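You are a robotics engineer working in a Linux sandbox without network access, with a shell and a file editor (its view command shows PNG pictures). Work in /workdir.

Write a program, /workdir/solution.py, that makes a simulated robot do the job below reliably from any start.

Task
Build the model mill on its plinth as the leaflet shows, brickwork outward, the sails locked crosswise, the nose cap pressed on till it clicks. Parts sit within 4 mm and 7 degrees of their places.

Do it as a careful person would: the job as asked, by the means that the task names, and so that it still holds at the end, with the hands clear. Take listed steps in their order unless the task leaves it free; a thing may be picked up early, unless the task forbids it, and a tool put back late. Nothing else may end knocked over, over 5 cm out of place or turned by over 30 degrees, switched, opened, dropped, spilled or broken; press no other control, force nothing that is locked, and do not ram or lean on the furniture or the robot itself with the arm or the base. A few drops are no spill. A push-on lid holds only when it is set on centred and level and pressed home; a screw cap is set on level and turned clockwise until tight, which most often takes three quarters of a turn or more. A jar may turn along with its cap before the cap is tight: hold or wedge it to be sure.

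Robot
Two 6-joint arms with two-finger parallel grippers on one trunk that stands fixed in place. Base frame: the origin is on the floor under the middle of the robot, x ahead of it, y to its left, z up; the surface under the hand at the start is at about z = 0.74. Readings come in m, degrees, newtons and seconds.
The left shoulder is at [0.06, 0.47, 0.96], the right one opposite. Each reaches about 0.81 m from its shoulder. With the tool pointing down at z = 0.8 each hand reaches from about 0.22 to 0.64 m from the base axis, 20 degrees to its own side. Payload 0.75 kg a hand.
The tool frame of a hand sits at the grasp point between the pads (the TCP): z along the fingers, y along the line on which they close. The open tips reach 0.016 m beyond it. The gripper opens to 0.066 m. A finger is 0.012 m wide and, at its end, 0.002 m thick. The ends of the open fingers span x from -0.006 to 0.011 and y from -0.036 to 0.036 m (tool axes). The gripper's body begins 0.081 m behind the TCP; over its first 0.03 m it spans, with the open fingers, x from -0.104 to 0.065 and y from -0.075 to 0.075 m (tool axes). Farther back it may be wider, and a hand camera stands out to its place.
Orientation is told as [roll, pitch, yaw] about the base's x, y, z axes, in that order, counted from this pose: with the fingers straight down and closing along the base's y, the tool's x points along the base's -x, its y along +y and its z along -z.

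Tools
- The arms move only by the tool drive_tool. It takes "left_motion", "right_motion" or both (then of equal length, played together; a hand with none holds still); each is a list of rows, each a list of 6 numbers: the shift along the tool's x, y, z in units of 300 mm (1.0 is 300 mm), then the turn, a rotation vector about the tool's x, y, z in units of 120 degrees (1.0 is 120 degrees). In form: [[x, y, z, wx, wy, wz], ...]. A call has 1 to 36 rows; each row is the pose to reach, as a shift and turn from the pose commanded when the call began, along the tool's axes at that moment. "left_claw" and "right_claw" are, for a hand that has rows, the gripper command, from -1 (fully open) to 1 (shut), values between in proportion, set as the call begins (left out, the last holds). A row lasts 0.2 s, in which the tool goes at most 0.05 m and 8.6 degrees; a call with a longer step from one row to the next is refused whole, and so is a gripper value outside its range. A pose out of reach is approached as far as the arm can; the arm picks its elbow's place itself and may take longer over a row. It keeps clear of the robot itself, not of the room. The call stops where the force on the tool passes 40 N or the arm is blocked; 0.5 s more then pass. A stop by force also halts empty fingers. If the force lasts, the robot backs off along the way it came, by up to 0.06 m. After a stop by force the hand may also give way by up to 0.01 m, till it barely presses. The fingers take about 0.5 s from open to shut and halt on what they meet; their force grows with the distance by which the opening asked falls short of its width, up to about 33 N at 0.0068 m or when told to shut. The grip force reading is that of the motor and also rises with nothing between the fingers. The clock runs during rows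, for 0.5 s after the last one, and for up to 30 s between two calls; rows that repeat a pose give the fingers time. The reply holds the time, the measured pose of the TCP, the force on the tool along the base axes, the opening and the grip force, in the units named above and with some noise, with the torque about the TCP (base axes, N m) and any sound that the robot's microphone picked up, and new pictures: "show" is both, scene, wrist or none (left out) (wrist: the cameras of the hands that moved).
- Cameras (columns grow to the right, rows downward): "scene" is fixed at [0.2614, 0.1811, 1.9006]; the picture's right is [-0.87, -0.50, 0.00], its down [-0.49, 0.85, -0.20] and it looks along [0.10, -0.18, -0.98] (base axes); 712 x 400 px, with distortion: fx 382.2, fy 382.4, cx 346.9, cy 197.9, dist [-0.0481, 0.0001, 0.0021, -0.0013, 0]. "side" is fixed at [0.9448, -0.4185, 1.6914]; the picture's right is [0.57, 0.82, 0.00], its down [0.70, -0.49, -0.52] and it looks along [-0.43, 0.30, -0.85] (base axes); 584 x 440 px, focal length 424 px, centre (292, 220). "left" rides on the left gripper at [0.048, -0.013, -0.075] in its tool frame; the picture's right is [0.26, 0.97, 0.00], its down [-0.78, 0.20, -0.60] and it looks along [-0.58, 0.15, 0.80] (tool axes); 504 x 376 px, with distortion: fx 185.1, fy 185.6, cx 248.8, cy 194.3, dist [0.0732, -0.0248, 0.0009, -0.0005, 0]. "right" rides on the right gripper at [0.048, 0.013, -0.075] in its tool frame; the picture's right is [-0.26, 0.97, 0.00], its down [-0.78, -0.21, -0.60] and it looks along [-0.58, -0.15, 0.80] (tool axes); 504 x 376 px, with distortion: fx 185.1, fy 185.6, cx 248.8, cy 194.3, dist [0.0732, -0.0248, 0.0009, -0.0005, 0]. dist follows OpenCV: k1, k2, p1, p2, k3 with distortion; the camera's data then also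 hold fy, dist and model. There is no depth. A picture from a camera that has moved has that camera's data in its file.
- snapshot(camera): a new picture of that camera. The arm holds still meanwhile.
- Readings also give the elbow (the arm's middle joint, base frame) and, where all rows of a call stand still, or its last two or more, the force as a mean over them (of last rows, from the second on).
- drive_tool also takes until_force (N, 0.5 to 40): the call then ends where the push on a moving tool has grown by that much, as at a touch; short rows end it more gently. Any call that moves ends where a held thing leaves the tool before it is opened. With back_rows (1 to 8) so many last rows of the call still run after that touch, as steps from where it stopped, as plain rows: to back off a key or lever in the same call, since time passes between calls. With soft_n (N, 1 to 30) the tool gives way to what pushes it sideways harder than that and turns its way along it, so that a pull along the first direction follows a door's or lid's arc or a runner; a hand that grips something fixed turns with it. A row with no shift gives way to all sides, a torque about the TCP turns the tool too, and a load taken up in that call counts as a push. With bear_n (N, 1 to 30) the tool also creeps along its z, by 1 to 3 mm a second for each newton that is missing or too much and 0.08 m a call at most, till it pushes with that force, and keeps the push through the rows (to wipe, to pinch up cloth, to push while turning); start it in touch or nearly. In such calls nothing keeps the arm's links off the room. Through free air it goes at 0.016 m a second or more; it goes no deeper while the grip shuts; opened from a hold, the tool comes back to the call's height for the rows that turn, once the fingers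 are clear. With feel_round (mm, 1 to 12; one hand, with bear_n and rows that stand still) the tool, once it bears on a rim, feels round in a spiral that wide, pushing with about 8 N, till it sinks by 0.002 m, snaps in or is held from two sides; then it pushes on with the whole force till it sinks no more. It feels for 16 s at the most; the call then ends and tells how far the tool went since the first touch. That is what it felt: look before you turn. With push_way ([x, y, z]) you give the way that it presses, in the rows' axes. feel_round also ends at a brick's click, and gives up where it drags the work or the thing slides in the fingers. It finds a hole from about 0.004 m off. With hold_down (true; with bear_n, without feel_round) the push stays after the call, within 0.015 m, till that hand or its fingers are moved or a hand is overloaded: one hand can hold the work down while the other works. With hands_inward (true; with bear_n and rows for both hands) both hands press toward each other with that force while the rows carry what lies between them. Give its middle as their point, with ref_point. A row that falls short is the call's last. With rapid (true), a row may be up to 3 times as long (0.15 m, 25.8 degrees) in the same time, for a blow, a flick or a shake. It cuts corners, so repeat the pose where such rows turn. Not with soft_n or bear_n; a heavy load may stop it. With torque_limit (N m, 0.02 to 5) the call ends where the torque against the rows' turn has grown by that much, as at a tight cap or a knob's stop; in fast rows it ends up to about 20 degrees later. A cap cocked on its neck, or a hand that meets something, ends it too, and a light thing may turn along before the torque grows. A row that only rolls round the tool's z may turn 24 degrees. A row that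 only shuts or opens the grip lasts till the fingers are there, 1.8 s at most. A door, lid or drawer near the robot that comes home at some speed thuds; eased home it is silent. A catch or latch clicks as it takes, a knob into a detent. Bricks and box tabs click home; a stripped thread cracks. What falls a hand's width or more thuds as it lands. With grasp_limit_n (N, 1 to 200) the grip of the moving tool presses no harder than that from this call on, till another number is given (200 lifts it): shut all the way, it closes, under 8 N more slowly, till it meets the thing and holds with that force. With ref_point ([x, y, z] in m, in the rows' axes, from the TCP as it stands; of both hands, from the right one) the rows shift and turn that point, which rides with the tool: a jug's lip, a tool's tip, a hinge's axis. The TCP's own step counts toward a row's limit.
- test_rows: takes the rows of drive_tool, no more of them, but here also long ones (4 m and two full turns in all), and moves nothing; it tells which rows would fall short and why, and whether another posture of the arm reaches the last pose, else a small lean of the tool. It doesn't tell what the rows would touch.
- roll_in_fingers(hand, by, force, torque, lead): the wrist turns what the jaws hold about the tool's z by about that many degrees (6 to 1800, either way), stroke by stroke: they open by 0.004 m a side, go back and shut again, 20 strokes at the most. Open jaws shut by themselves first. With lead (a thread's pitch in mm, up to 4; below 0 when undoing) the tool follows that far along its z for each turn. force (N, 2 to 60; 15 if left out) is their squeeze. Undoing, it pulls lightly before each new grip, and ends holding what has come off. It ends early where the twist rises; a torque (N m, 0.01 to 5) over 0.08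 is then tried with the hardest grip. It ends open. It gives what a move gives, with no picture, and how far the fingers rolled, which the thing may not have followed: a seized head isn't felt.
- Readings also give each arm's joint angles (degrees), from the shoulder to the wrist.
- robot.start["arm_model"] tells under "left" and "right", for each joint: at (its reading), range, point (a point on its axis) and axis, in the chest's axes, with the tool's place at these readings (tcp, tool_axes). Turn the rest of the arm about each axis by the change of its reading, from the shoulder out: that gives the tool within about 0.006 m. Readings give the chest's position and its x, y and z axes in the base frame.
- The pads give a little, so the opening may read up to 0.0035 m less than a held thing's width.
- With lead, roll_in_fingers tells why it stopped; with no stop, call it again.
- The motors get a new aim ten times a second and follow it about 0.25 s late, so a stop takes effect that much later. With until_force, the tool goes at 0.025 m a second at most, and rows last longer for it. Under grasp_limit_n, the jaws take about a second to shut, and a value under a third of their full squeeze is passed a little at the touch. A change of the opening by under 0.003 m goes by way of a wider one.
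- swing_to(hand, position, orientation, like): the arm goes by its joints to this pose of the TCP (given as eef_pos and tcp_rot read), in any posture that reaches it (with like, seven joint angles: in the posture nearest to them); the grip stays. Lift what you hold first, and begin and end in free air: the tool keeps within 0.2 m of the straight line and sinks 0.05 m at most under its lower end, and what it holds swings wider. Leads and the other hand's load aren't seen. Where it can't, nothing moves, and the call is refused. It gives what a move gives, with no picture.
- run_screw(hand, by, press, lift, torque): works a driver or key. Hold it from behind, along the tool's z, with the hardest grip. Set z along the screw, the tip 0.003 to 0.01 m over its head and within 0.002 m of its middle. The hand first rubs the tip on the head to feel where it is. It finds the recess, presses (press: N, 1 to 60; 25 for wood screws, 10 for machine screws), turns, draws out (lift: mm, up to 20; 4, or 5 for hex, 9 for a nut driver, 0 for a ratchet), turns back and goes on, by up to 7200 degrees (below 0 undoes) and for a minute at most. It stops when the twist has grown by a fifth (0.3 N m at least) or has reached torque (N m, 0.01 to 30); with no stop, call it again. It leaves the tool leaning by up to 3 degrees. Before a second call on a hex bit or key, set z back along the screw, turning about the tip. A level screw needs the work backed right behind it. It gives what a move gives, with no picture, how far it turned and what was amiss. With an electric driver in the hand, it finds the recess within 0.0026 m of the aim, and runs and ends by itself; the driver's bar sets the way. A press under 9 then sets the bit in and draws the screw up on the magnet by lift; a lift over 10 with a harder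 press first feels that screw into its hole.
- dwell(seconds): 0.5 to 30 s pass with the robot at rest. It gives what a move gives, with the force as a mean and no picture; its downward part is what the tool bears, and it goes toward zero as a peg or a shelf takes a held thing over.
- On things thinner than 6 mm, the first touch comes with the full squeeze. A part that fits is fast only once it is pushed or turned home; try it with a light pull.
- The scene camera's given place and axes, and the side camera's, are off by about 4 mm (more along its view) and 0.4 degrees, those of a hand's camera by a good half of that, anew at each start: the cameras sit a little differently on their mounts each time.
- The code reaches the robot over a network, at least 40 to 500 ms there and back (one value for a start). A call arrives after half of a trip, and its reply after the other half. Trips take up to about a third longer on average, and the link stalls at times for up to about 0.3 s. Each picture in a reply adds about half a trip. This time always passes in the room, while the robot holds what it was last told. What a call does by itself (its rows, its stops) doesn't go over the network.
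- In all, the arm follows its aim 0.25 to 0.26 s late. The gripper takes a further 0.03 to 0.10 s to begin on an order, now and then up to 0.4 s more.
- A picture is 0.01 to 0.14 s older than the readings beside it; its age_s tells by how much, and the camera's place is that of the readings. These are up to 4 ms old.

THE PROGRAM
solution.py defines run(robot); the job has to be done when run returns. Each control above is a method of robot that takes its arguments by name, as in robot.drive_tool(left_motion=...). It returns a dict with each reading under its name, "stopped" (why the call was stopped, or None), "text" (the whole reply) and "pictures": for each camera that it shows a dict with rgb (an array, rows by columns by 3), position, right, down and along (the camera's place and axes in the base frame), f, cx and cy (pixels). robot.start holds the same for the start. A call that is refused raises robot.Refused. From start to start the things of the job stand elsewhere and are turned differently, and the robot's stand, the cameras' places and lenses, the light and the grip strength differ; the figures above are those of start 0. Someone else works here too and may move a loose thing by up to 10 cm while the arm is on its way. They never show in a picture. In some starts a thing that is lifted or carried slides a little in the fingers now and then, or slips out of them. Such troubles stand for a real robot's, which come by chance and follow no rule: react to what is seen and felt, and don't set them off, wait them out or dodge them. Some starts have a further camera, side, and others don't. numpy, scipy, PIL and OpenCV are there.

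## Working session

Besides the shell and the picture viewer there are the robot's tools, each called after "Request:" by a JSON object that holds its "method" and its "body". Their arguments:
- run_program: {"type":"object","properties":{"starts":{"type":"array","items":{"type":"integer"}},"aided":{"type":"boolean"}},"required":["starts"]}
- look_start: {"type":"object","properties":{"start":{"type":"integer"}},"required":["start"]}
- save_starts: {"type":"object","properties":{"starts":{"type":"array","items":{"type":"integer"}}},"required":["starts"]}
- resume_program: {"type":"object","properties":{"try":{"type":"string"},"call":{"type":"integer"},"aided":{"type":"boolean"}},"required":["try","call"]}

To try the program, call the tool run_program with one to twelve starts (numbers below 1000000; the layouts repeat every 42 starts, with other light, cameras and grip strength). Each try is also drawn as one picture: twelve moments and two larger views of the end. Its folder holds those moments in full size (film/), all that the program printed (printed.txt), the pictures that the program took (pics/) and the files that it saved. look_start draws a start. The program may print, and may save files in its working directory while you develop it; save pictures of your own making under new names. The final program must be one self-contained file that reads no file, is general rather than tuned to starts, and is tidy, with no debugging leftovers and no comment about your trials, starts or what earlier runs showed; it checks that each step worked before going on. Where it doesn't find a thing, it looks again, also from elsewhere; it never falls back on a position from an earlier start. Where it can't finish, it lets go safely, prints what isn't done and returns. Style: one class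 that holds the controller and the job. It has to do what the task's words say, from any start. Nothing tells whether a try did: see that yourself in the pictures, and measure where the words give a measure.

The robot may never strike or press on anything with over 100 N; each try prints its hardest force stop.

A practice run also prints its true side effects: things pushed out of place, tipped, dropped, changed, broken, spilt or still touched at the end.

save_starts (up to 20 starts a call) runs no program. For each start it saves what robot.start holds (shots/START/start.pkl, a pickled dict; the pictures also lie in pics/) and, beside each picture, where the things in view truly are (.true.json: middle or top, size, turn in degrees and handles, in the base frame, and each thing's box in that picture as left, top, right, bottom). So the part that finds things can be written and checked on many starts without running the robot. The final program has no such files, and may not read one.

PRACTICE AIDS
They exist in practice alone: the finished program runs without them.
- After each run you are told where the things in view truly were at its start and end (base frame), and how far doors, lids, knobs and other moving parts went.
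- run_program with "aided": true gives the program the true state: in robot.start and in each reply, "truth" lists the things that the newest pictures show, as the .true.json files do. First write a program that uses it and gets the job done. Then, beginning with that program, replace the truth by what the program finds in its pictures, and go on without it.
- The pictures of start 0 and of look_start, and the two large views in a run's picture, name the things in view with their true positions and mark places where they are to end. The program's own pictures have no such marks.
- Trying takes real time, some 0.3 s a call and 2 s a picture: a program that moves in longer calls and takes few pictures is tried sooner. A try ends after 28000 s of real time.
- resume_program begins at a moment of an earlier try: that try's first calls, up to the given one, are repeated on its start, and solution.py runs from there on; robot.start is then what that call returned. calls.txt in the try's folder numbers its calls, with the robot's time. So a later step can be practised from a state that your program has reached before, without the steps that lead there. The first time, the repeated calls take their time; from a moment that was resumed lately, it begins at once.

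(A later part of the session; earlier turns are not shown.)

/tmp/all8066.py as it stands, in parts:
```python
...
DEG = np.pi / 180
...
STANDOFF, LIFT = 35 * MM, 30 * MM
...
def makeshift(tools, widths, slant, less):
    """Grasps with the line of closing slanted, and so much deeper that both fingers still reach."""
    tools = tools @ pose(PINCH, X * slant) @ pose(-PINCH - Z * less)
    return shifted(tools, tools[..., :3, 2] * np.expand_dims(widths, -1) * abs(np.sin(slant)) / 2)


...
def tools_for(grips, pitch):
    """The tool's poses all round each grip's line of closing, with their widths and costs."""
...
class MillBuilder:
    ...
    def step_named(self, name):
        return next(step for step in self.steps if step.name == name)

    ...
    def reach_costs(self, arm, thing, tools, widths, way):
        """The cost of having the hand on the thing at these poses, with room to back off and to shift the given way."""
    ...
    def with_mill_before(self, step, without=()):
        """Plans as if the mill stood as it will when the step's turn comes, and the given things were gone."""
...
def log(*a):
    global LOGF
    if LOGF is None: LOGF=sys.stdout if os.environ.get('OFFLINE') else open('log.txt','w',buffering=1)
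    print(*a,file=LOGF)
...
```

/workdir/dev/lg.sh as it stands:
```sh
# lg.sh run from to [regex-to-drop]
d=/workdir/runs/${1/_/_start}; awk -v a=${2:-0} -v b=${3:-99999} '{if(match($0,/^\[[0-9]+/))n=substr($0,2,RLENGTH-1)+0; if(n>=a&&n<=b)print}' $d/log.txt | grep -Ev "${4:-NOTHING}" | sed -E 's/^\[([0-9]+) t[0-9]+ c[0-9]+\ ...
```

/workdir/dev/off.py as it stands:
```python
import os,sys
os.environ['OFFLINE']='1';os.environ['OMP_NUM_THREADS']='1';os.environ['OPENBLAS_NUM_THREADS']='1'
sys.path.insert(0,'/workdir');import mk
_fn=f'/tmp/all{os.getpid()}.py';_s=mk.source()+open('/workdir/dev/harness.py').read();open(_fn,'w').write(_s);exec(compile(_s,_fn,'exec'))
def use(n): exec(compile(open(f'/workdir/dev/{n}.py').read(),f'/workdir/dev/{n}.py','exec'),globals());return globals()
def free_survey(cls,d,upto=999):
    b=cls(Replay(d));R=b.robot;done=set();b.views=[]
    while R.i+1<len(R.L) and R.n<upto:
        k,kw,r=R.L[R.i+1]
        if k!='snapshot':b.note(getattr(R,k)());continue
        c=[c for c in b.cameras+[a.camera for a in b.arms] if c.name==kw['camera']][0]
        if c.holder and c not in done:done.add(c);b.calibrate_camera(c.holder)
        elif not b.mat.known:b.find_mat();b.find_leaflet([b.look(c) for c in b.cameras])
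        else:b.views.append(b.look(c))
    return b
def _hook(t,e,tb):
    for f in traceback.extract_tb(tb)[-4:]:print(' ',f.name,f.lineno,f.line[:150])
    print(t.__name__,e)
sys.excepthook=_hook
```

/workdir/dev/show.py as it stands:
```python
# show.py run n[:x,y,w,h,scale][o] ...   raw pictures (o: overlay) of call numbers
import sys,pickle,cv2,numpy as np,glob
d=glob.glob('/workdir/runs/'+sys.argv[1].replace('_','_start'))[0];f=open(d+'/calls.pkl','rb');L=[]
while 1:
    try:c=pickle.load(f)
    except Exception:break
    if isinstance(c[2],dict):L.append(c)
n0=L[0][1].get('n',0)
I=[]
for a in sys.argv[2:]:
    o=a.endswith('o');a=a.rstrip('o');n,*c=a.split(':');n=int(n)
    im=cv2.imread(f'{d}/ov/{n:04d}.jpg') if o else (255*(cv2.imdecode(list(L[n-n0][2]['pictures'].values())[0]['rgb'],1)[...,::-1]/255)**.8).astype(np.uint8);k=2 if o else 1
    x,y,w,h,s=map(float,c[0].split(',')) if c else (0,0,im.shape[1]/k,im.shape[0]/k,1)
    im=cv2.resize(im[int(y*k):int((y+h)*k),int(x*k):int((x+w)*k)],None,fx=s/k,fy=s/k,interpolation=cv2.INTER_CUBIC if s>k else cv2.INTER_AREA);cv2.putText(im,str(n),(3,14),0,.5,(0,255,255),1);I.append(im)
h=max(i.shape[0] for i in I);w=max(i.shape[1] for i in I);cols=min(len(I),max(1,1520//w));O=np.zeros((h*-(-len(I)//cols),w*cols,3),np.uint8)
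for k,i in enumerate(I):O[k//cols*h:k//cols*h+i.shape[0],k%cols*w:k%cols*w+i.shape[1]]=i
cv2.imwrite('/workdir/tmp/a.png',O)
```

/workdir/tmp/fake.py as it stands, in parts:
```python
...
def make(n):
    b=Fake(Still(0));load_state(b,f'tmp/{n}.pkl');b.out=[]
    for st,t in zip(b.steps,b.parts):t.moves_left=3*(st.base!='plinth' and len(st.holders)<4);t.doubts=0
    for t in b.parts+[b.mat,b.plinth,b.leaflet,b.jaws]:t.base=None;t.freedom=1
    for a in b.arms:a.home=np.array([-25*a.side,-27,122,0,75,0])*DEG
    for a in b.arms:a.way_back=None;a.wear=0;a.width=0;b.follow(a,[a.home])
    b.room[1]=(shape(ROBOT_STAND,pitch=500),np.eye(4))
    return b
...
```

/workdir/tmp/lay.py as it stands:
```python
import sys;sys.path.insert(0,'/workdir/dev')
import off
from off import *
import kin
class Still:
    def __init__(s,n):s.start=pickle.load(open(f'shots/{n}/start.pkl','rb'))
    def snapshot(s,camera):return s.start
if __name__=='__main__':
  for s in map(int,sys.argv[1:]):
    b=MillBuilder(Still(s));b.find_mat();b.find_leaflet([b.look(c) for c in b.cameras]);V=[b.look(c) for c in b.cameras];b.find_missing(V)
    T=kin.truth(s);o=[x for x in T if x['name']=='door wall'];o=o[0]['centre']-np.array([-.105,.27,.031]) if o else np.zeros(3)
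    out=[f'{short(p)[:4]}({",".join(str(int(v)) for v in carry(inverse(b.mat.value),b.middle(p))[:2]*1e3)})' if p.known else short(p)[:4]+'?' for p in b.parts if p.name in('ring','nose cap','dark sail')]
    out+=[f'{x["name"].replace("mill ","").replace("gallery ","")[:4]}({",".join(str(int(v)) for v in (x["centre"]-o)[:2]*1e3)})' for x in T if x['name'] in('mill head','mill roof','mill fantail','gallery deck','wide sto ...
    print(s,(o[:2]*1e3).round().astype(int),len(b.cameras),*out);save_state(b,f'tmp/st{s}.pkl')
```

```bash
cd /workdir; for d in runs/021_start*; do n=${d##*start}; cp $(ls $d/state*.pkl | head -1) tmp/sv$n.pkl; done
cat dev/calls.py; python3 - <<'E'
import pickle
f=open('/workdir/runs/021_start53/calls.pkl','rb');n=-1
while n<836:
    k,kw,r=pickle.load(f)
    if isinstance(r,dict):
        n+=1
        if n in(814,815,816,831,832):print(n,{a:b for a,b in kw.items() if 'motion' not in a},r['right_finger_force'],r['right_finger_gap'])
E
python3 dev/show.py 021_74 898:150,100,200,150,2.4o 948:150,100,200,150,2.4o 960:150,100,200,150,2.4 2>/dev/null || python3 dev/show.py 021_74 898:150,100,200,150,3o 896:150,100,200,150,3o
```

```text
# calls.py run from to : motion calls with readings
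import sys,pickle,numpy as np
f=open('/workdir/runs/'+sys.argv[1].replace('_','_start')+'/calls.pkl','rb');n=-1;a,b=map(int,sys.argv[2:4])
while 1:
    try:k,kw,r=pickle.load(f)
    except Exception:break
    if not isinstance(r,dict):continue
    n+=1
    if a<=n<=b:
        if k=='snapshot':print(n,'snap',kw['camera']);continue
        h='left' if 'left_motion' in kw or kw.get('hand')=='left' else 'right';j=r[h+'_joint angles']
        print(n,k[:5],h[0],len(kw.get(h+'_motion',[])),f't{r["time"]:.0f}',' '.join(f'{x*1e3:.1f}' for x in r[h+'_eef_pos']),'J',*(j[:2]+j[3:]),'F',*r[h+'_wrist_force'],f'g{r[h+"_finger_gap"]*1e3:.1f}',(r['stopped'] or '')[:17])
814 {'grasp_limit_n': 4, 'right_claw': 1.0} 6.1 0.0041
815 {} 6.6 0.0042
816 {} 6.1 0.0042
831 {'grasp_limit_n': 6, 'right_claw': 1.0} 7.4 0.0041
832 {} 8.2 0.0046
```

View /workdir/tmp/a.png

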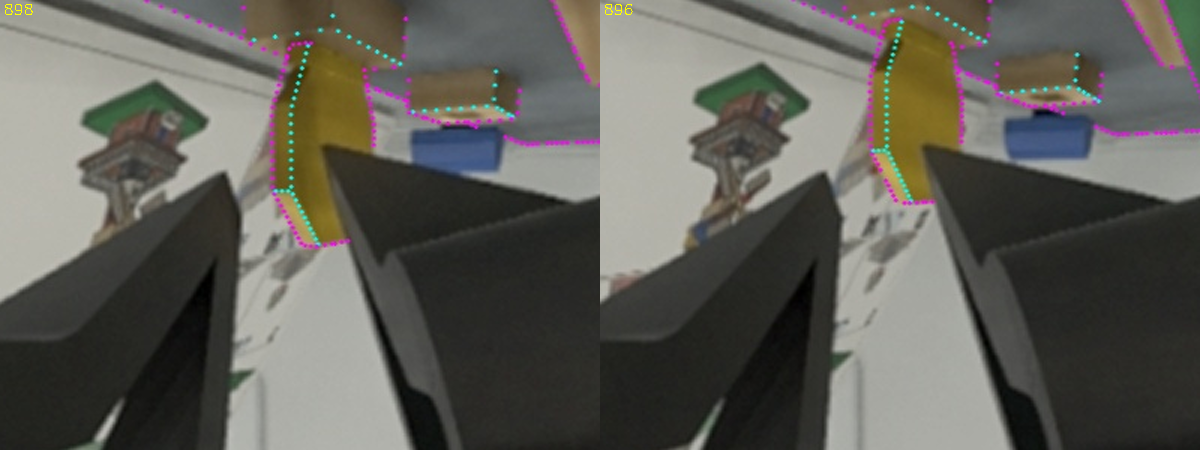

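```bash
cd /workdir; cat > tmp/fan.py <<'E'
import sys;sys.path.insert(0,'/workdir/tmp')
from fake import *
for n in sys.argv[1:]:
  n,when=n.split(':')
  b=make(n);st=b.step_named('fantail');t=b.parts[b.steps.index(st)];L=t.model.likenesses;roof=b.parts[15]
  print(n,when,b.mat.value[:2,3])
  with b.with_mill_before(st if when=='late' else b.steps[0],{'late':b.parts[:14]+[roof],'early':[],'noroof':[roof]}[when]):
    for grip in [((0,0,24),Y,4,0),((4,0,30),Y,4,0),((10,0,20),Y,4,0),((13,0,20),Y,4,0),((12,0,26),Y,4,0),((15.5,0,22),Y,4,0),((0,0,20),X,37,0)]:
        T,W,_=tools_for([grip],5);o=[]
        for sl in (0,9,18,27,36,45,54):
            c=[]
            for arm in b.arms:
                M=np.array([makeshift(L[:,None]@T,W,s*DEG,0) for s in(sl,-sl)]);c.append(b.reach_costs(arm,t,t.value@M,W,Z*LIFT).min())
            o.append(f'{sl}:{"lr"[np.argmin(c)]}{min(c):.1f}' if min(c)<99 else '-')
        print('  ',grip[0],grip[2],*o)
E
(python3 tmp/fan.py sv74:late sv74:early sv45:late sv53:late > tmp/o1 & python3 tmp/fan.py sv56:late sv56:early sv56:noroof sv63:late > tmp/o2; wait); cat tmp/o1 tmp/o2
```

```text
sv74 late [ 0.5241 -0.0092]
   (0, 0, 24) 4 - - - - - - -
   (4, 0, 30) 4 - - - 27:r31.9 - - -
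   (10, 0, 20) 4 - - - 27:r4.9 - - -
   (13, 0, 20) 4 - - - 27:r3.6 - - -
   (12, 0, 26) 4 - - - 27:r3.3 - - -
   (15.5, 0, 22) 4 - - - 27:r2.4 - - -
   (0, 0, 20) 37 - - - - - - -
sv74 early [ 0.5241 -0.0092]
   (0, 0, 24) 4 - - - 27:r2.6 36:r5.3 - -
   (4, 0, 30) 4 - - - 27:r1.4 36:r1.7 - -
   (10, 0, 20) 4 - - - 27:r2.1 36:r2.3 - -
   (13, 0, 20) 4 - - - 27:r1.7 36:r1.8 - -
   (12, 0, 26) 4 - - - 27:r1.1 36:r1.3 - -
   (15.5, 0, 22) 4 - - - 27:r1.3 36:r1.0 45:r34.0 -
   (0, 0, 20) 37 - - - 27:r5.8 - - -
sv45 late [0.474  0.0502]
   (0, 0, 24) 4 - - 18:r3.2 - - - -
   (4, 0, 30) 4 - - 18:r1.6 27:r30.2 - - -
   (10, 0, 20) 4 - - 18:r1.3 27:r2.7 - - -
   (13, 0, 20) 4 - - 18:r1.0 27:r2.3 - - -
   (12, 0, 26) 4 - - 18:r0.8 27:r1.9 - - -
   (15.5, 0, 22) 4 - - 18:r0.7 27:r1.7 - - -
   (0, 0, 20) 37 - - - - - - -
sv53 late [ 0.4699 -0.0129]
   (0, 0, 24) 4 - 9:r0.9 18:r1.0 27:r43.3 - - -
   (4, 0, 30) 4 - 9:r0.5 18:r0.6 27:r21.1 - - -
   (10, 0, 20) 4 - 9:r0.6 18:r0.5 27:r2.3 - - -
   (13, 0, 20) 4 - 9:r0.5 18:r0.4 27:r1.9 - - -
   (12, 0, 26) 4 - 9:r0.4 18:r0.4 27:r1.4 - - -
   (15.5, 0, 22) 4 - 9:r0.4 18:r0.3 27:r1.1 - - -
   (0, 0, 20) 37 - - - 27:r36.4 - - -
sv56 late [0.5168 0.0899]
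   (0, 0, 24) 4 - - - - - - -
   (4, 0, 30) 4 - - - - - - -
   (10, 0, 20) 4 - - - - - - -
   (13, 0, 20) 4 - - - - - - -
   (12, 0, 26) 4 - - - - - - -
   (15.5, 0, 22) 4 - - - - - - -
   (0, 0, 20) 37 - - - - - - -
sv56 early [0.5168 0.0899]
   (0, 0, 24) 4 - - - 27:l0.9 36:l26.6 - -
   (4, 0, 30) 4 - - 18:l5.1 27:l0.4 36:l1.6 - -
   (10, 0, 20) 4 - - - 27:l1.4 36:l2.6 - -
   (13, 0, 20) 4 - - - 27:l1.6 36:l1.9 - -
   (12, 0, 26) 4 - - 18:l5.8 27:l0.6 36:l1.2 - -
   (15.5, 0, 22) 4 - - - 27:l1.0 36:l1.0 - -
   (0, 0, 20) 37 - - - 27:l35.0 - - -
sv56 noroof [0.5168 0.0899]
   (0, 0, 24) 4 - - - 27:l0.9 36:l26.6 - -
   (4, 0, 30) 4 - - 18:l5.1 27:l0.4 36:l1.6 - -
   (10, 0, 20) 4 - - - 27:l1.4 36:l2.6 - -
   (13, 0, 20) 4 - - - 27:l1.6 36:l1.9 - -
   (12, 0, 26) 4 - - 18:l5.8 27:l0.6 36:l1.2 - -
   (15.5, 0, 22) 4 - - - 27:l1.0 36:l1.0 - -
   (0, 0, 20) 37 - - - 27:l34.9 - - -
sv63 late [0.4686 0.089 ]
   (0, 0, 24) 4 - - - - - - -
   (4, 0, 30) 4 - - - - - - -
   (10, 0, 20) 4 - - - 27:r6.5 - - -
   (13, 0, 20) 4 - - - 27:r5.8 - - -
   (12, 0, 26) 4 - - - 27:r4.7 - - -
   (15.5, 0, 22) 4 - - - 27:r4.6 - - -
   (0, 0, 20) 37 - - - - - - -
```

```bash
cd /workdir; cat > dev/st.sh <<'E'
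# st.sh run "step" [drop] : log of one step
d=/workdir/runs/${1/_/_start}; awk -v s="STEP $2" '/STEP /{on=index($0,s)>0} on' $d/log.txt | grep -Ev "${3:-look}" | sed -E 's/^\[([0-9]+) t[0-9]+ c[0-9]+\] +/\1 /; s/ mat:\.[5-9][0-9]//; s/-0\.0/0/g; s/\.0\b//g; s/([ [v-])0\./\1./g; s/ add\/.*\// </' | cut -c1-150
E
for n in 45 48 55 61 77; do echo "== $n"; bash dev/st.sh 021_$n ring 'look|STEP|lined'; done
```

```text
== 45
745 inspect ring .79 [-.5 -.2 -.6 2.7 3.5 -1.7] at [-90.9 86.3 5.2] up [0 0 1]
745 take left ring cost 3.8 w 16 slant 0 at [0 0 5.5] dir [0 0 -1]
757 took gap 14 14 [.5 -.3 .2 1.5 .9 -.5]
757 fit ring left [-68.5 40.6 88.5 105.6 74 -18.6]
769 saw [-3.1 -1.2 51.5 .6 1 0] v0 [-.8 -1.5 52] base [1.5 -.4 .5 -.5 -.4 1.5]
772 saw [-3.9 -.2 52.3 .9 .5 0] v0 [-.6 -.5 48.7] base [4.5 -.4 .9 -.5 .3 1]
782 saw [-2.5 1 54 -.1 -.5 0] v0 [1.1 .8 51.6] base [2.5 -.7 .7 -.6 .2 .6]
789 saw [-.5 -1.9 49.7 -.3 .5 0] v.5 [.9 -.2 51.4] base [2 -.6 .3 -.6 -.8 .6]
792 saw [-.1 -.6 44.3 .9 2 0] v0 [1.5 -2.1 38.6] base [6.8 -2 1.6 .3 -1.3 .4]
795 saw [-.2 -.8 43.4 2.3 1.9 0] v0 [3.4 -1.9 34.4] base [10.6 -2.4 2.8 .2 -1 0]
801 saw [-.5 -1.7 40.5 -1.3 5.4 0] v.2 [.9 -1 38.3] base [5.4 -2.5 1.5 0 -1.8 -.7]
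806 saw [-.5 -.8 41.7 -.7 7 0] v.4 [0 -1.4 38] base [5.7 -3.1 1.6 .1 -2.4 -.7]
811 saw [-.9 -1.9 40.5 .7 6.2 0] v.6 [-.1 -1.6 38.8] base [5.8 -3.2 1.4 .1 -2.5 -.6]
815 saw [-.6 -.9 40.2 1.4 5.3 0] v.8 [1.2 -.9 36.8] base [5.8 -3.1 1.4 -.1 -1.6 -1.1]
815 TROUBLE the ring does not go home <press_home
823 inspect ring .69 [-.9 1.5 5.3 -.2 8.1 131.5] at [-63.7 -1.5 207] up [-.7 -.7 .1]
827 inspect ring .78 [.5 .1 -.2 .7 -3.4 4.5] at [-63.4 -1.2 207.2] up [1 0 .1]
827 take right ring cost 1.9 w 16 slant 0 at [0 0 5.5] dir [0 0 -1]
842 took gap 14.7 14.7 [-.5 1.3 -.4 .5 -.1 -.3]
842 fit ring right [70.7 53.2 63.8 -100 73.6 -148.9]
849 saw [-.5 -.5 29.1 -.7 .7 0] v0 [-1.6 .3 28.8] base [.3 .1 .1 -.3 .7 1]
852 saw [.1 -.1 17.3 -.3 1.8 0] v0 [.1 0 16.5] base [0 -.2 .2 0 1.6 1.2]
855 saw [.3 0 6 -.9 .8 0] v0 [-.2 -.1 5] base [.2 -.2 .2 .1 1.4 1.6]
858 saw [.8 -.6 .9 .3 .5 0] v0 [.4 .4 -.3] base [.7 .1 .4 .1 1.4 .7]
863 left [-.3 -.5 .7 -3.6 .8 0] base [0 .5 -.2 -.2 1 1]
863 DONE ring [.9 -5.2 -1.4 -3.4 .5 3.2]
== 48
850 inspect ring .79 [.1 -.1 -.3 -.4 .8 1.4] at [82.2 142.9 5.6] up [0 0 1]
850 take left ring cost 2.4 w 16 slant 0 at [0 0 5.5] dir [0 0 -1]
868 took gap 14 14 [1.7 -.5 3.3 .9 -2.3 .3]
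868 change lay [-145.4 -35.4 3] up [0 0 1]
883 inspect ring .80 [.5 -1.1 1.1 -1.2 -2.9 -1.3] at [-142.7 -34.8 6] up [.1 0 1]
883 take right ring cost 1.9 w 16 slant 0 at [0 0 5.5] dir [0 0 -1]
897 took gap 13.7 13.7 [1.8 -.1 -.4 -.7 -5.4 1.9]
897 fit ring right [71.8 50.8 65.5 -98.4 68 -15.1]
912 saw [-.1 .5 52.4 1 .4 0] v0 [-1 -.2 50.9] base [1.4 .5 -.1 -.3 .4 -.7]
915 saw [-.1 .1 47.7 2.2 1.7 0] v0 [-.9 -.3 46.2] base [1.3 .6 -.1 -.3 .4 -.9]
918 saw [-.2 .1 34.1 2.7 1.4 0] v0 [-.9 -.4 33.4] base [1.2 .4 -.2 -.2 .6 -1.3]
921 saw [.7 -.3 22.3 2.4 -1.2 0] v0 [.2 -.7 20.2] base [1.3 .4 .2 -.3 .8 -1.3]
924 saw [1.1 -.4 14.1 4.2 -.3 0] v0 [-.4 -.6 8.8] base [4 1.1 -1.8 1.2 1.7 -1.9]
927 saw [.6 .6 2.4 5.6 1.6 0] v0 [0 -.2 .2] base [1.8 1 -.6 2.2 .9 -2.9]
930 saw [.3 .6 1.2 5 .7 0] v0 [.3 -.1 -1.9] base [2.4 .9 .1 1.1 1.6 -2.8]
935 left [-.6 .3 .5 2.5 1 0] base [1.3 -.1 -.1 .7 .6 -.9]
935 DONE ring [.4 2.6 1.7 1.3 .8 2.7]
== 55
933 inspect ring .80 [.1 -.4 .4 -.7 -.5 -6.1] at [-155.9 50.7 5.6] up [0 0 1]
933 take left ring cost 1.9 w 16 slant 0 at [0 0 5.5] dir [0 0 -1]
951 took gap 14.9 14.9 [.5 -.2 -.9 .9 .7 0]
951 fit ring left [-64.8 49.9 69.6 104.2 68.3 -56.3]
965 saw [-2.2 -2.7 55.5 .1 1.2 0] v0 [0 -1.9 52.9] base [2.2 -.3 .1 .8 .7 .9]
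972 saw [-1.4 -.6 53.4 .5 1.2 0] v0 [0 -1.2 52.1] base [1.2 -.3 0 1 0 .3]
978 saw [-1.4 .5 52.9 1.3 1.1 0] v.5 [.2 .9 51.5] base [1.2 .2 0 1 0 .1]
981 saw [-.7 .1 50 1.9 2.9 0] v0 [-1.1 .3 49.1] base [1.2 .1 .4 1 -1.6 -.1]
984 saw [-.3 -.3 44.6 1.3 1.6 0] v0 [2 -2.3 40.2] base [4.3 -1 .6 1.2 0 1.1]
987 saw [-.4 .1 43.7 1.7 2.5 0] v0 [2.5 -3.6 36.5] base [6.9 -1.5 1.8 1.3 -.4 1.3]
991 saw [-.2 .2 43.6 4.2 3 0] v.2 [.7 -.8 40.5] base [2.5 -.8 .3 .8 -.5 0]
998 saw [-.6 .2 42.2 3.1 4 0] v.4 [-1.4 -.8 40.8] base [2.2 -1.5 .6 1 -2.2 -.3]
1002 saw [-.8 0 39.6 1.5 4.3 0] v.6 [-2.2 -.9 38.3] base [1.9 -.9 1 1.1 -3 -.2]
1008 saw [-.6 0 36.1 2.4 2.9 0] v.8 [-.9 0 34.6] base [1.7 -.9 .5 1.1 -2.1 -1]
1011 saw [-.1 -.4 34 0 1.9 0] v0 [1.2 -3.6 29.3] base [4.9 -2.4 1.4 2 -1.4 -.3]
1015 saw [-.5 .1 34.2 -.2 2.3 0] v.2 [-1.3 -1.9 30.6] base [3.9 -1.9 .5 1.3 -2 0]
1020 saw [-.7 .1 34.4 0 2.9 0] v.4 [-1.4 -1.6 31.2] base [3.7 -1.8 .8 1 -2.7 -.4]
1024 saw [-.8 .1 33.4 -.2 2.3 0] v.6 [-1 -.9 30.6] base [2.8 -1.6 .4 1.2 -2.2 -.9]
1030 saw [-.8 0 32.1 -.4 2.1 0] v.8 [-.9 -.8 28.9] base [3 -1.6 .6 1.1 -2.2 -.9]
1030 TROUBLE the ring does not go home <press_home
1037 inspect ring .74 [-.3 -.2 .5 -1.8 4.4 -.1] at [-54.4 2.4 206.3] up [1 0 .1]
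1042 inspect ring .73 [.1 0 -.3 -.7 -1.1 -4.8] at [-54 2.5 206.3] up [1 .1 .1]
1042 take left ring cost 2 w 16 slant 0 at [0 0 5.5] dir [0 0 -1]
1054 took gap 14.3 14.3 [-2.5 -.1 -1 .1 .3 -.3]
1054 fit ring left [-64.6 51.5 69.2 107.2 68.8 9.9]
1060 saw [.2 -.1 23.3 2.2 -2.5 0] v0 [.8 -1.5 21.1] base [.5 .2 .1 .1 -1.1 1.5]
1063 saw [.5 .2 14.1 4 -5.4 0] v0 [1.3 -1.2 12.6] base [-.2 .1 -.5 .1 .4 1.1]
1066 saw [.5 .5 4 4.3 -5.6 0] v0 [1 -.9 2.8] base [-.6 -.1 -.5 0 .5 1.2]
1069 saw [.4 -.1 1.5 4.1 -5.7 0] v0 [1.2 -1.4 0] base [-.4 0 -.5 -.4 .4 1.5]
1074 left [.1 .4 1.3 -1.3 -3.7 0] base [.3 .1 -.6 -.3 .8 1.4]
1074 DONE ring [-1 2.8 -5.7 -.7 -2.5 -5.5]
== 61
1082 inspect ring .76 [-.4 0 -.2 1.4 3 .5] at [-108.3 -179 5.4] up [-.1 .1 1]
1082 take right ring cost 2.7 w 16 slant 0 at [0 0 5.5] dir [0 0 -1]
1095 took gap 13.9 13.9 [2.1 1.2 -.8 1.1 -3.8 3.7]
1095 fit ring right [74.6 44.2 78.9 -96.1 81 -121.1]
1108 saw [.9 .1 49.4 0 .2 0] v0 [-.2 .1 50.5] base [.7 0 .1 .6 0 -.2]
1111 saw [.4 .1 33.3 -.6 1.1 0] v0 [-.4 -.3 35] base [.4 -.1 .2 1.2 -.1 0]
1114 saw [.1 .1 18.4 -.6 1.5 0] v0 [-.8 -.5 19.6] base [.4 -.2 .4 .8 .1 -.2]
1117 saw [.4 .2 4.6 .1 .9 0] v0 [.5 0 5] base [.7 .1 .6 .7 .8 -.4]
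1120 saw [.1 .3 .3 .7 .6 0] v0 [.6 1.2 -.9] base [2.1 .8 .7 0 1.3 -.7]
1125 left [-.2 .3 1 1.6 -1.2 0] base [1 .4 .3 .3 .1 -.4]
1125 DONE ring [.1 -1.4 -3.9 -.2 -1.1 -.7]
== 77
1148 inspect ring .76 [.4 -.6 -.4 -2.2 -2.3 -1.5] at [-88.9 -77.9 5.6] up [0 0 1]
1148 take right ring cost 2.4 w 16 slant 0 at [0 0 5.5] dir [0 0 -1]
1162 took gap 14.9 14.9 [.2 -.2 1.8 -1.4 .5 .6]
1162 fit ring right [70.1 55.2 57.7 -92.3 72.7 46.4]
1177 saw [.9 -.2 51.2 -.1 .3 0] v0 [-.1 -.9 50.8] base [.3 -.1 .7 -.4 0 -.3]
1180 saw [.8 0 47.1 .3 -.1 0] v0 [.1 -.4 46.9] base [.1 -.3 .9 -.6 .1 -.3]
1183 saw [.3 -.4 34 .4 .7 0] v0 [-.1 -.3 33.1] base [.3 -.5 .9 -.5 .2 -1.1]
1186 saw [.3 .1 21.2 .8 .6 0] v0 [.1 .2 20.3] base [.3 -.5 1 -.7 .4 -1.6]
1189 saw [5 5.3 12.7 -9.2 1.6 0] v0 [.5 .1 7.2] base [3.4 2.2 -5.1 17 -2 6.5]
1192 saw [5.2 6.5 4 -11.3 2.1 0] v0 [0 -.3 -.6] base [2.7 -3.4 -7.2 14.1 -1.5 5]
1195 saw [5.4 8.1 3.3 -9.8 2.1 0] v0 [0 0 -.7] base [2.2 -5.2 -7.8 14.3 -1.1 3.1]
1199 saw [5.4 10.8 -1.4 -6.8 .2 0] v.2 [1.3 -.4 -2.1] base [2.5 -5.7 -7.4 14.3 .4 2.7]
1204 left [1.9 3.8 4.7 -12.9 -3 0] base [6.3 6.5 -.2 2.4 -2 15.5]
1204 TROUBLE the ring does not sit in its place <fit
1204 END 16 roof 263
```

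```bash
cd /workdir; bash dev/lg.sh 021_77 1184 1192; python3 dev/show.py 021_77 1185o 1188o 1189o 1186o 1203o 1204o; for n in 63 43; do echo "== $n"; bash dev/st.sh 021_$n ring 'look|STEP|lined' | head -24; done
```

```text
1185 look l head:.65 ring:.61
1186 look r head:.72 ring:.52
1186 saw [.3 .1 21.2 .8 .6 0] v0 [.1 .2 20.3] base [.3 -.5 1 -.7 .4 -1.6]
1188 look l head:.84 ring:.72
1189 look r roof:.33 head:.36 ring:.39
1189 saw [5 5.3 12.7 -9.2 1.6 0] v0 [.5 .1 7.2] base [3.4 2.2 -5.1 17 -2 6.5]
1191 look l head:.81 ring:.55
1192 look r roof:.04 head:.35 ring:.46
1192 saw [5.2 6.5 4 -11.3 2.1 0] v0 [0 -.3 -.6] base [2.7 -3.4 -7.2 14.1 -1.5 5]
== 63
846 inspect ring .78 [.7 -.5 -.9 -1.2 .6 -1.3] at [-126.7 -216.3 5.1] up [0 0 1]
846 take right ring cost 2.8 w 16 slant 0 at [0 0 5.5] dir [0 0 -1]
857 took gap 14.5 14.5 [.3 .3 1.1 -.3 1.6 -.1]
857 fit ring right [70.7 61.2 47.7 -94.8 69.5 -136.4]
872 saw [.3 2.7 54.5 1.2 -.9 0] v0 [1.6 2.6 54.1] base [2.8 1 .6 .4 1 -1.5]
880 saw [-.7 -.3 50 1.3 .2 0] v0 [-1.8 -.3 52.1] base [0 1.5 .5 .3 -.8 -1.7]
883 saw [.1 -.1 43.9 1.5 -1.7 0] v0 [2.5 1.6 40.7] base [3.8 2.4 .9 -.4 1.6 -2.3]
886 saw [.5 .4 29.1 .6 -.2 0] v0 [.4 -.9 30.8] base [-.2 1.5 .9 .9 -.5 -.9]
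889 saw [-.3 .1 25.3 2.2 -1.6 0] v0 [1.5 2.8 21.4] base [4.9 3.2 1.4 -.4 1.1 -2.5]
892 saw [.5 .1 13.4 .9 -1.8 0] v0 [.5 -1.9 13.3] base [1.2 1.2 .3 1 .7 -.8]
895 saw [11.5 18.4 -8 -1.9 3.6 0] v0 [-1 .1 1.2] base [-1.8 -7.8 -12.4 9.7 -6.2 6]
900 left [13.3 20.8 -5.3 -2.7 2.3 0] base [-5.9 -12 -15.8 10.2 -1.5 -1.5]
900 TROUBLE the ring does not sit in its place <fit
905 inspect ring .48 [-.9 .2 -1 5.8 -1.3 -1.3] at [-21.6 2.1 206.3] up [1 0 0]
905 take left ring cost 10.3 w 16 slant 36 at [-2 -2 1.7] dir [-.4 -.4 -.8]
916 took gap 0 0 
916 TROUBLE the fingers missed the ring <close_on
922 inspect ring .49 [-.1 -7 .4 3.2 1.3 .2] at [-22 -5.3 206.4] up [1 0 0]
922 take left ring cost 12.9 w 16 slant 27 at [-.4 -.7 4.1] dir [-.2 -.5 -.9]
942 took gap 13.9 13.9 [0 3.3 1.1 -13.9 .1 .1]
942 change lay [-145.1 70.5 5.3] up [.1 .1 1]
952 inspect ring .10 [0 0 0 0 0 0] at [-145.4 69.6 5.5] up [0 0 1]
952 TROUBLE the ring is not where it was seen <inspect
952 search ring
== 43
860 inspect ring .69 [-.1 -.9 -1.1 2.3 -1 6.1] at [-90.9 8.2 5.3] up [.1 .1 1]
860 take right ring cost 13.3 w 16 slant 0 at [-1 -1 6.9] dir [.5 .5 -.7]
875 took gap 14.9 14.9 [1.4 3.4 -.2 -.1 -7.1 4]
875 fit ring right [57.1 18.2 115.3 -152.4 27.2 61.4]
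890 saw [-3.6 -1.4 53 .6 .1 0] v0 [-1.3 -.1 51.1] base [1.4 .1 .4 -.3 .6 -.2]
893 saw [-4.7 -1.1 53.2 .5 -.3 0] v0 [-1.7 .4 49.5] base [2.8 1 .7 -.4 1 .3]
903 saw [-4.9 -3.6 53.6 -1.7 1.4 0] v0 [-2 -1.4 51.3] base [2.3 1 .5 -.3 .6 .5]
912 saw [-1.4 .8 53.4 -.1 -1.1 0] v.5 [.8 -.4 51.7] base [2.6 1.1 .5 -.3 .9 1.4]
920 saw [.4 4 49.7 -1.8 .2 0] v.7 [3.2 .3 50.2] base [1.2 -.3 0 -.7 -.1 3.2]
928 saw [.6 -1.1 53.2 -1.1 -.2 0] v0 [1.9 -.3 52.4] base [2.1 .1 .1 -1 .2 3.5]
931 saw [1.1 -1.4 52.2 -10.7 -5 0] v0 [1.6 -.7 49.5] base [4.7 .3 .5 -.7 1.1 3.2]
939 saw [-.7 -3 51 -4.1 -.4 0] v0 [-.2 -1.4 49.4] base [2.9 .2 -.1 -1 .1 3]
942 saw [0 -2.1 38.5 -2.9 -.9 0] v0 [.7 .8 37.1] base [2.9 .6 .1 -.7 .1 2]
945 saw [-.9 -3.1 26.7 -3.1 -.9 0] v0 [-.1 .1 25.2] base [3 .8 .2 -.7 0 1.9]
946 TROUBLE a pose was out of reach <check_move
   SOUND 948 heard: thud
955 inspect ring .12 [0 0 0 0 0 0] at [-38.5 -1 207.7] up [1 0 0]
955 TROUBLE the ring is not where it was seen <inspect
955 search ring
1001 TROUBLE the ring was not found <search
1001 search ring
1047 TROUBLE the ring was not found <search
1047 search ring
1093 TROUBLE the ring was not found <search
```

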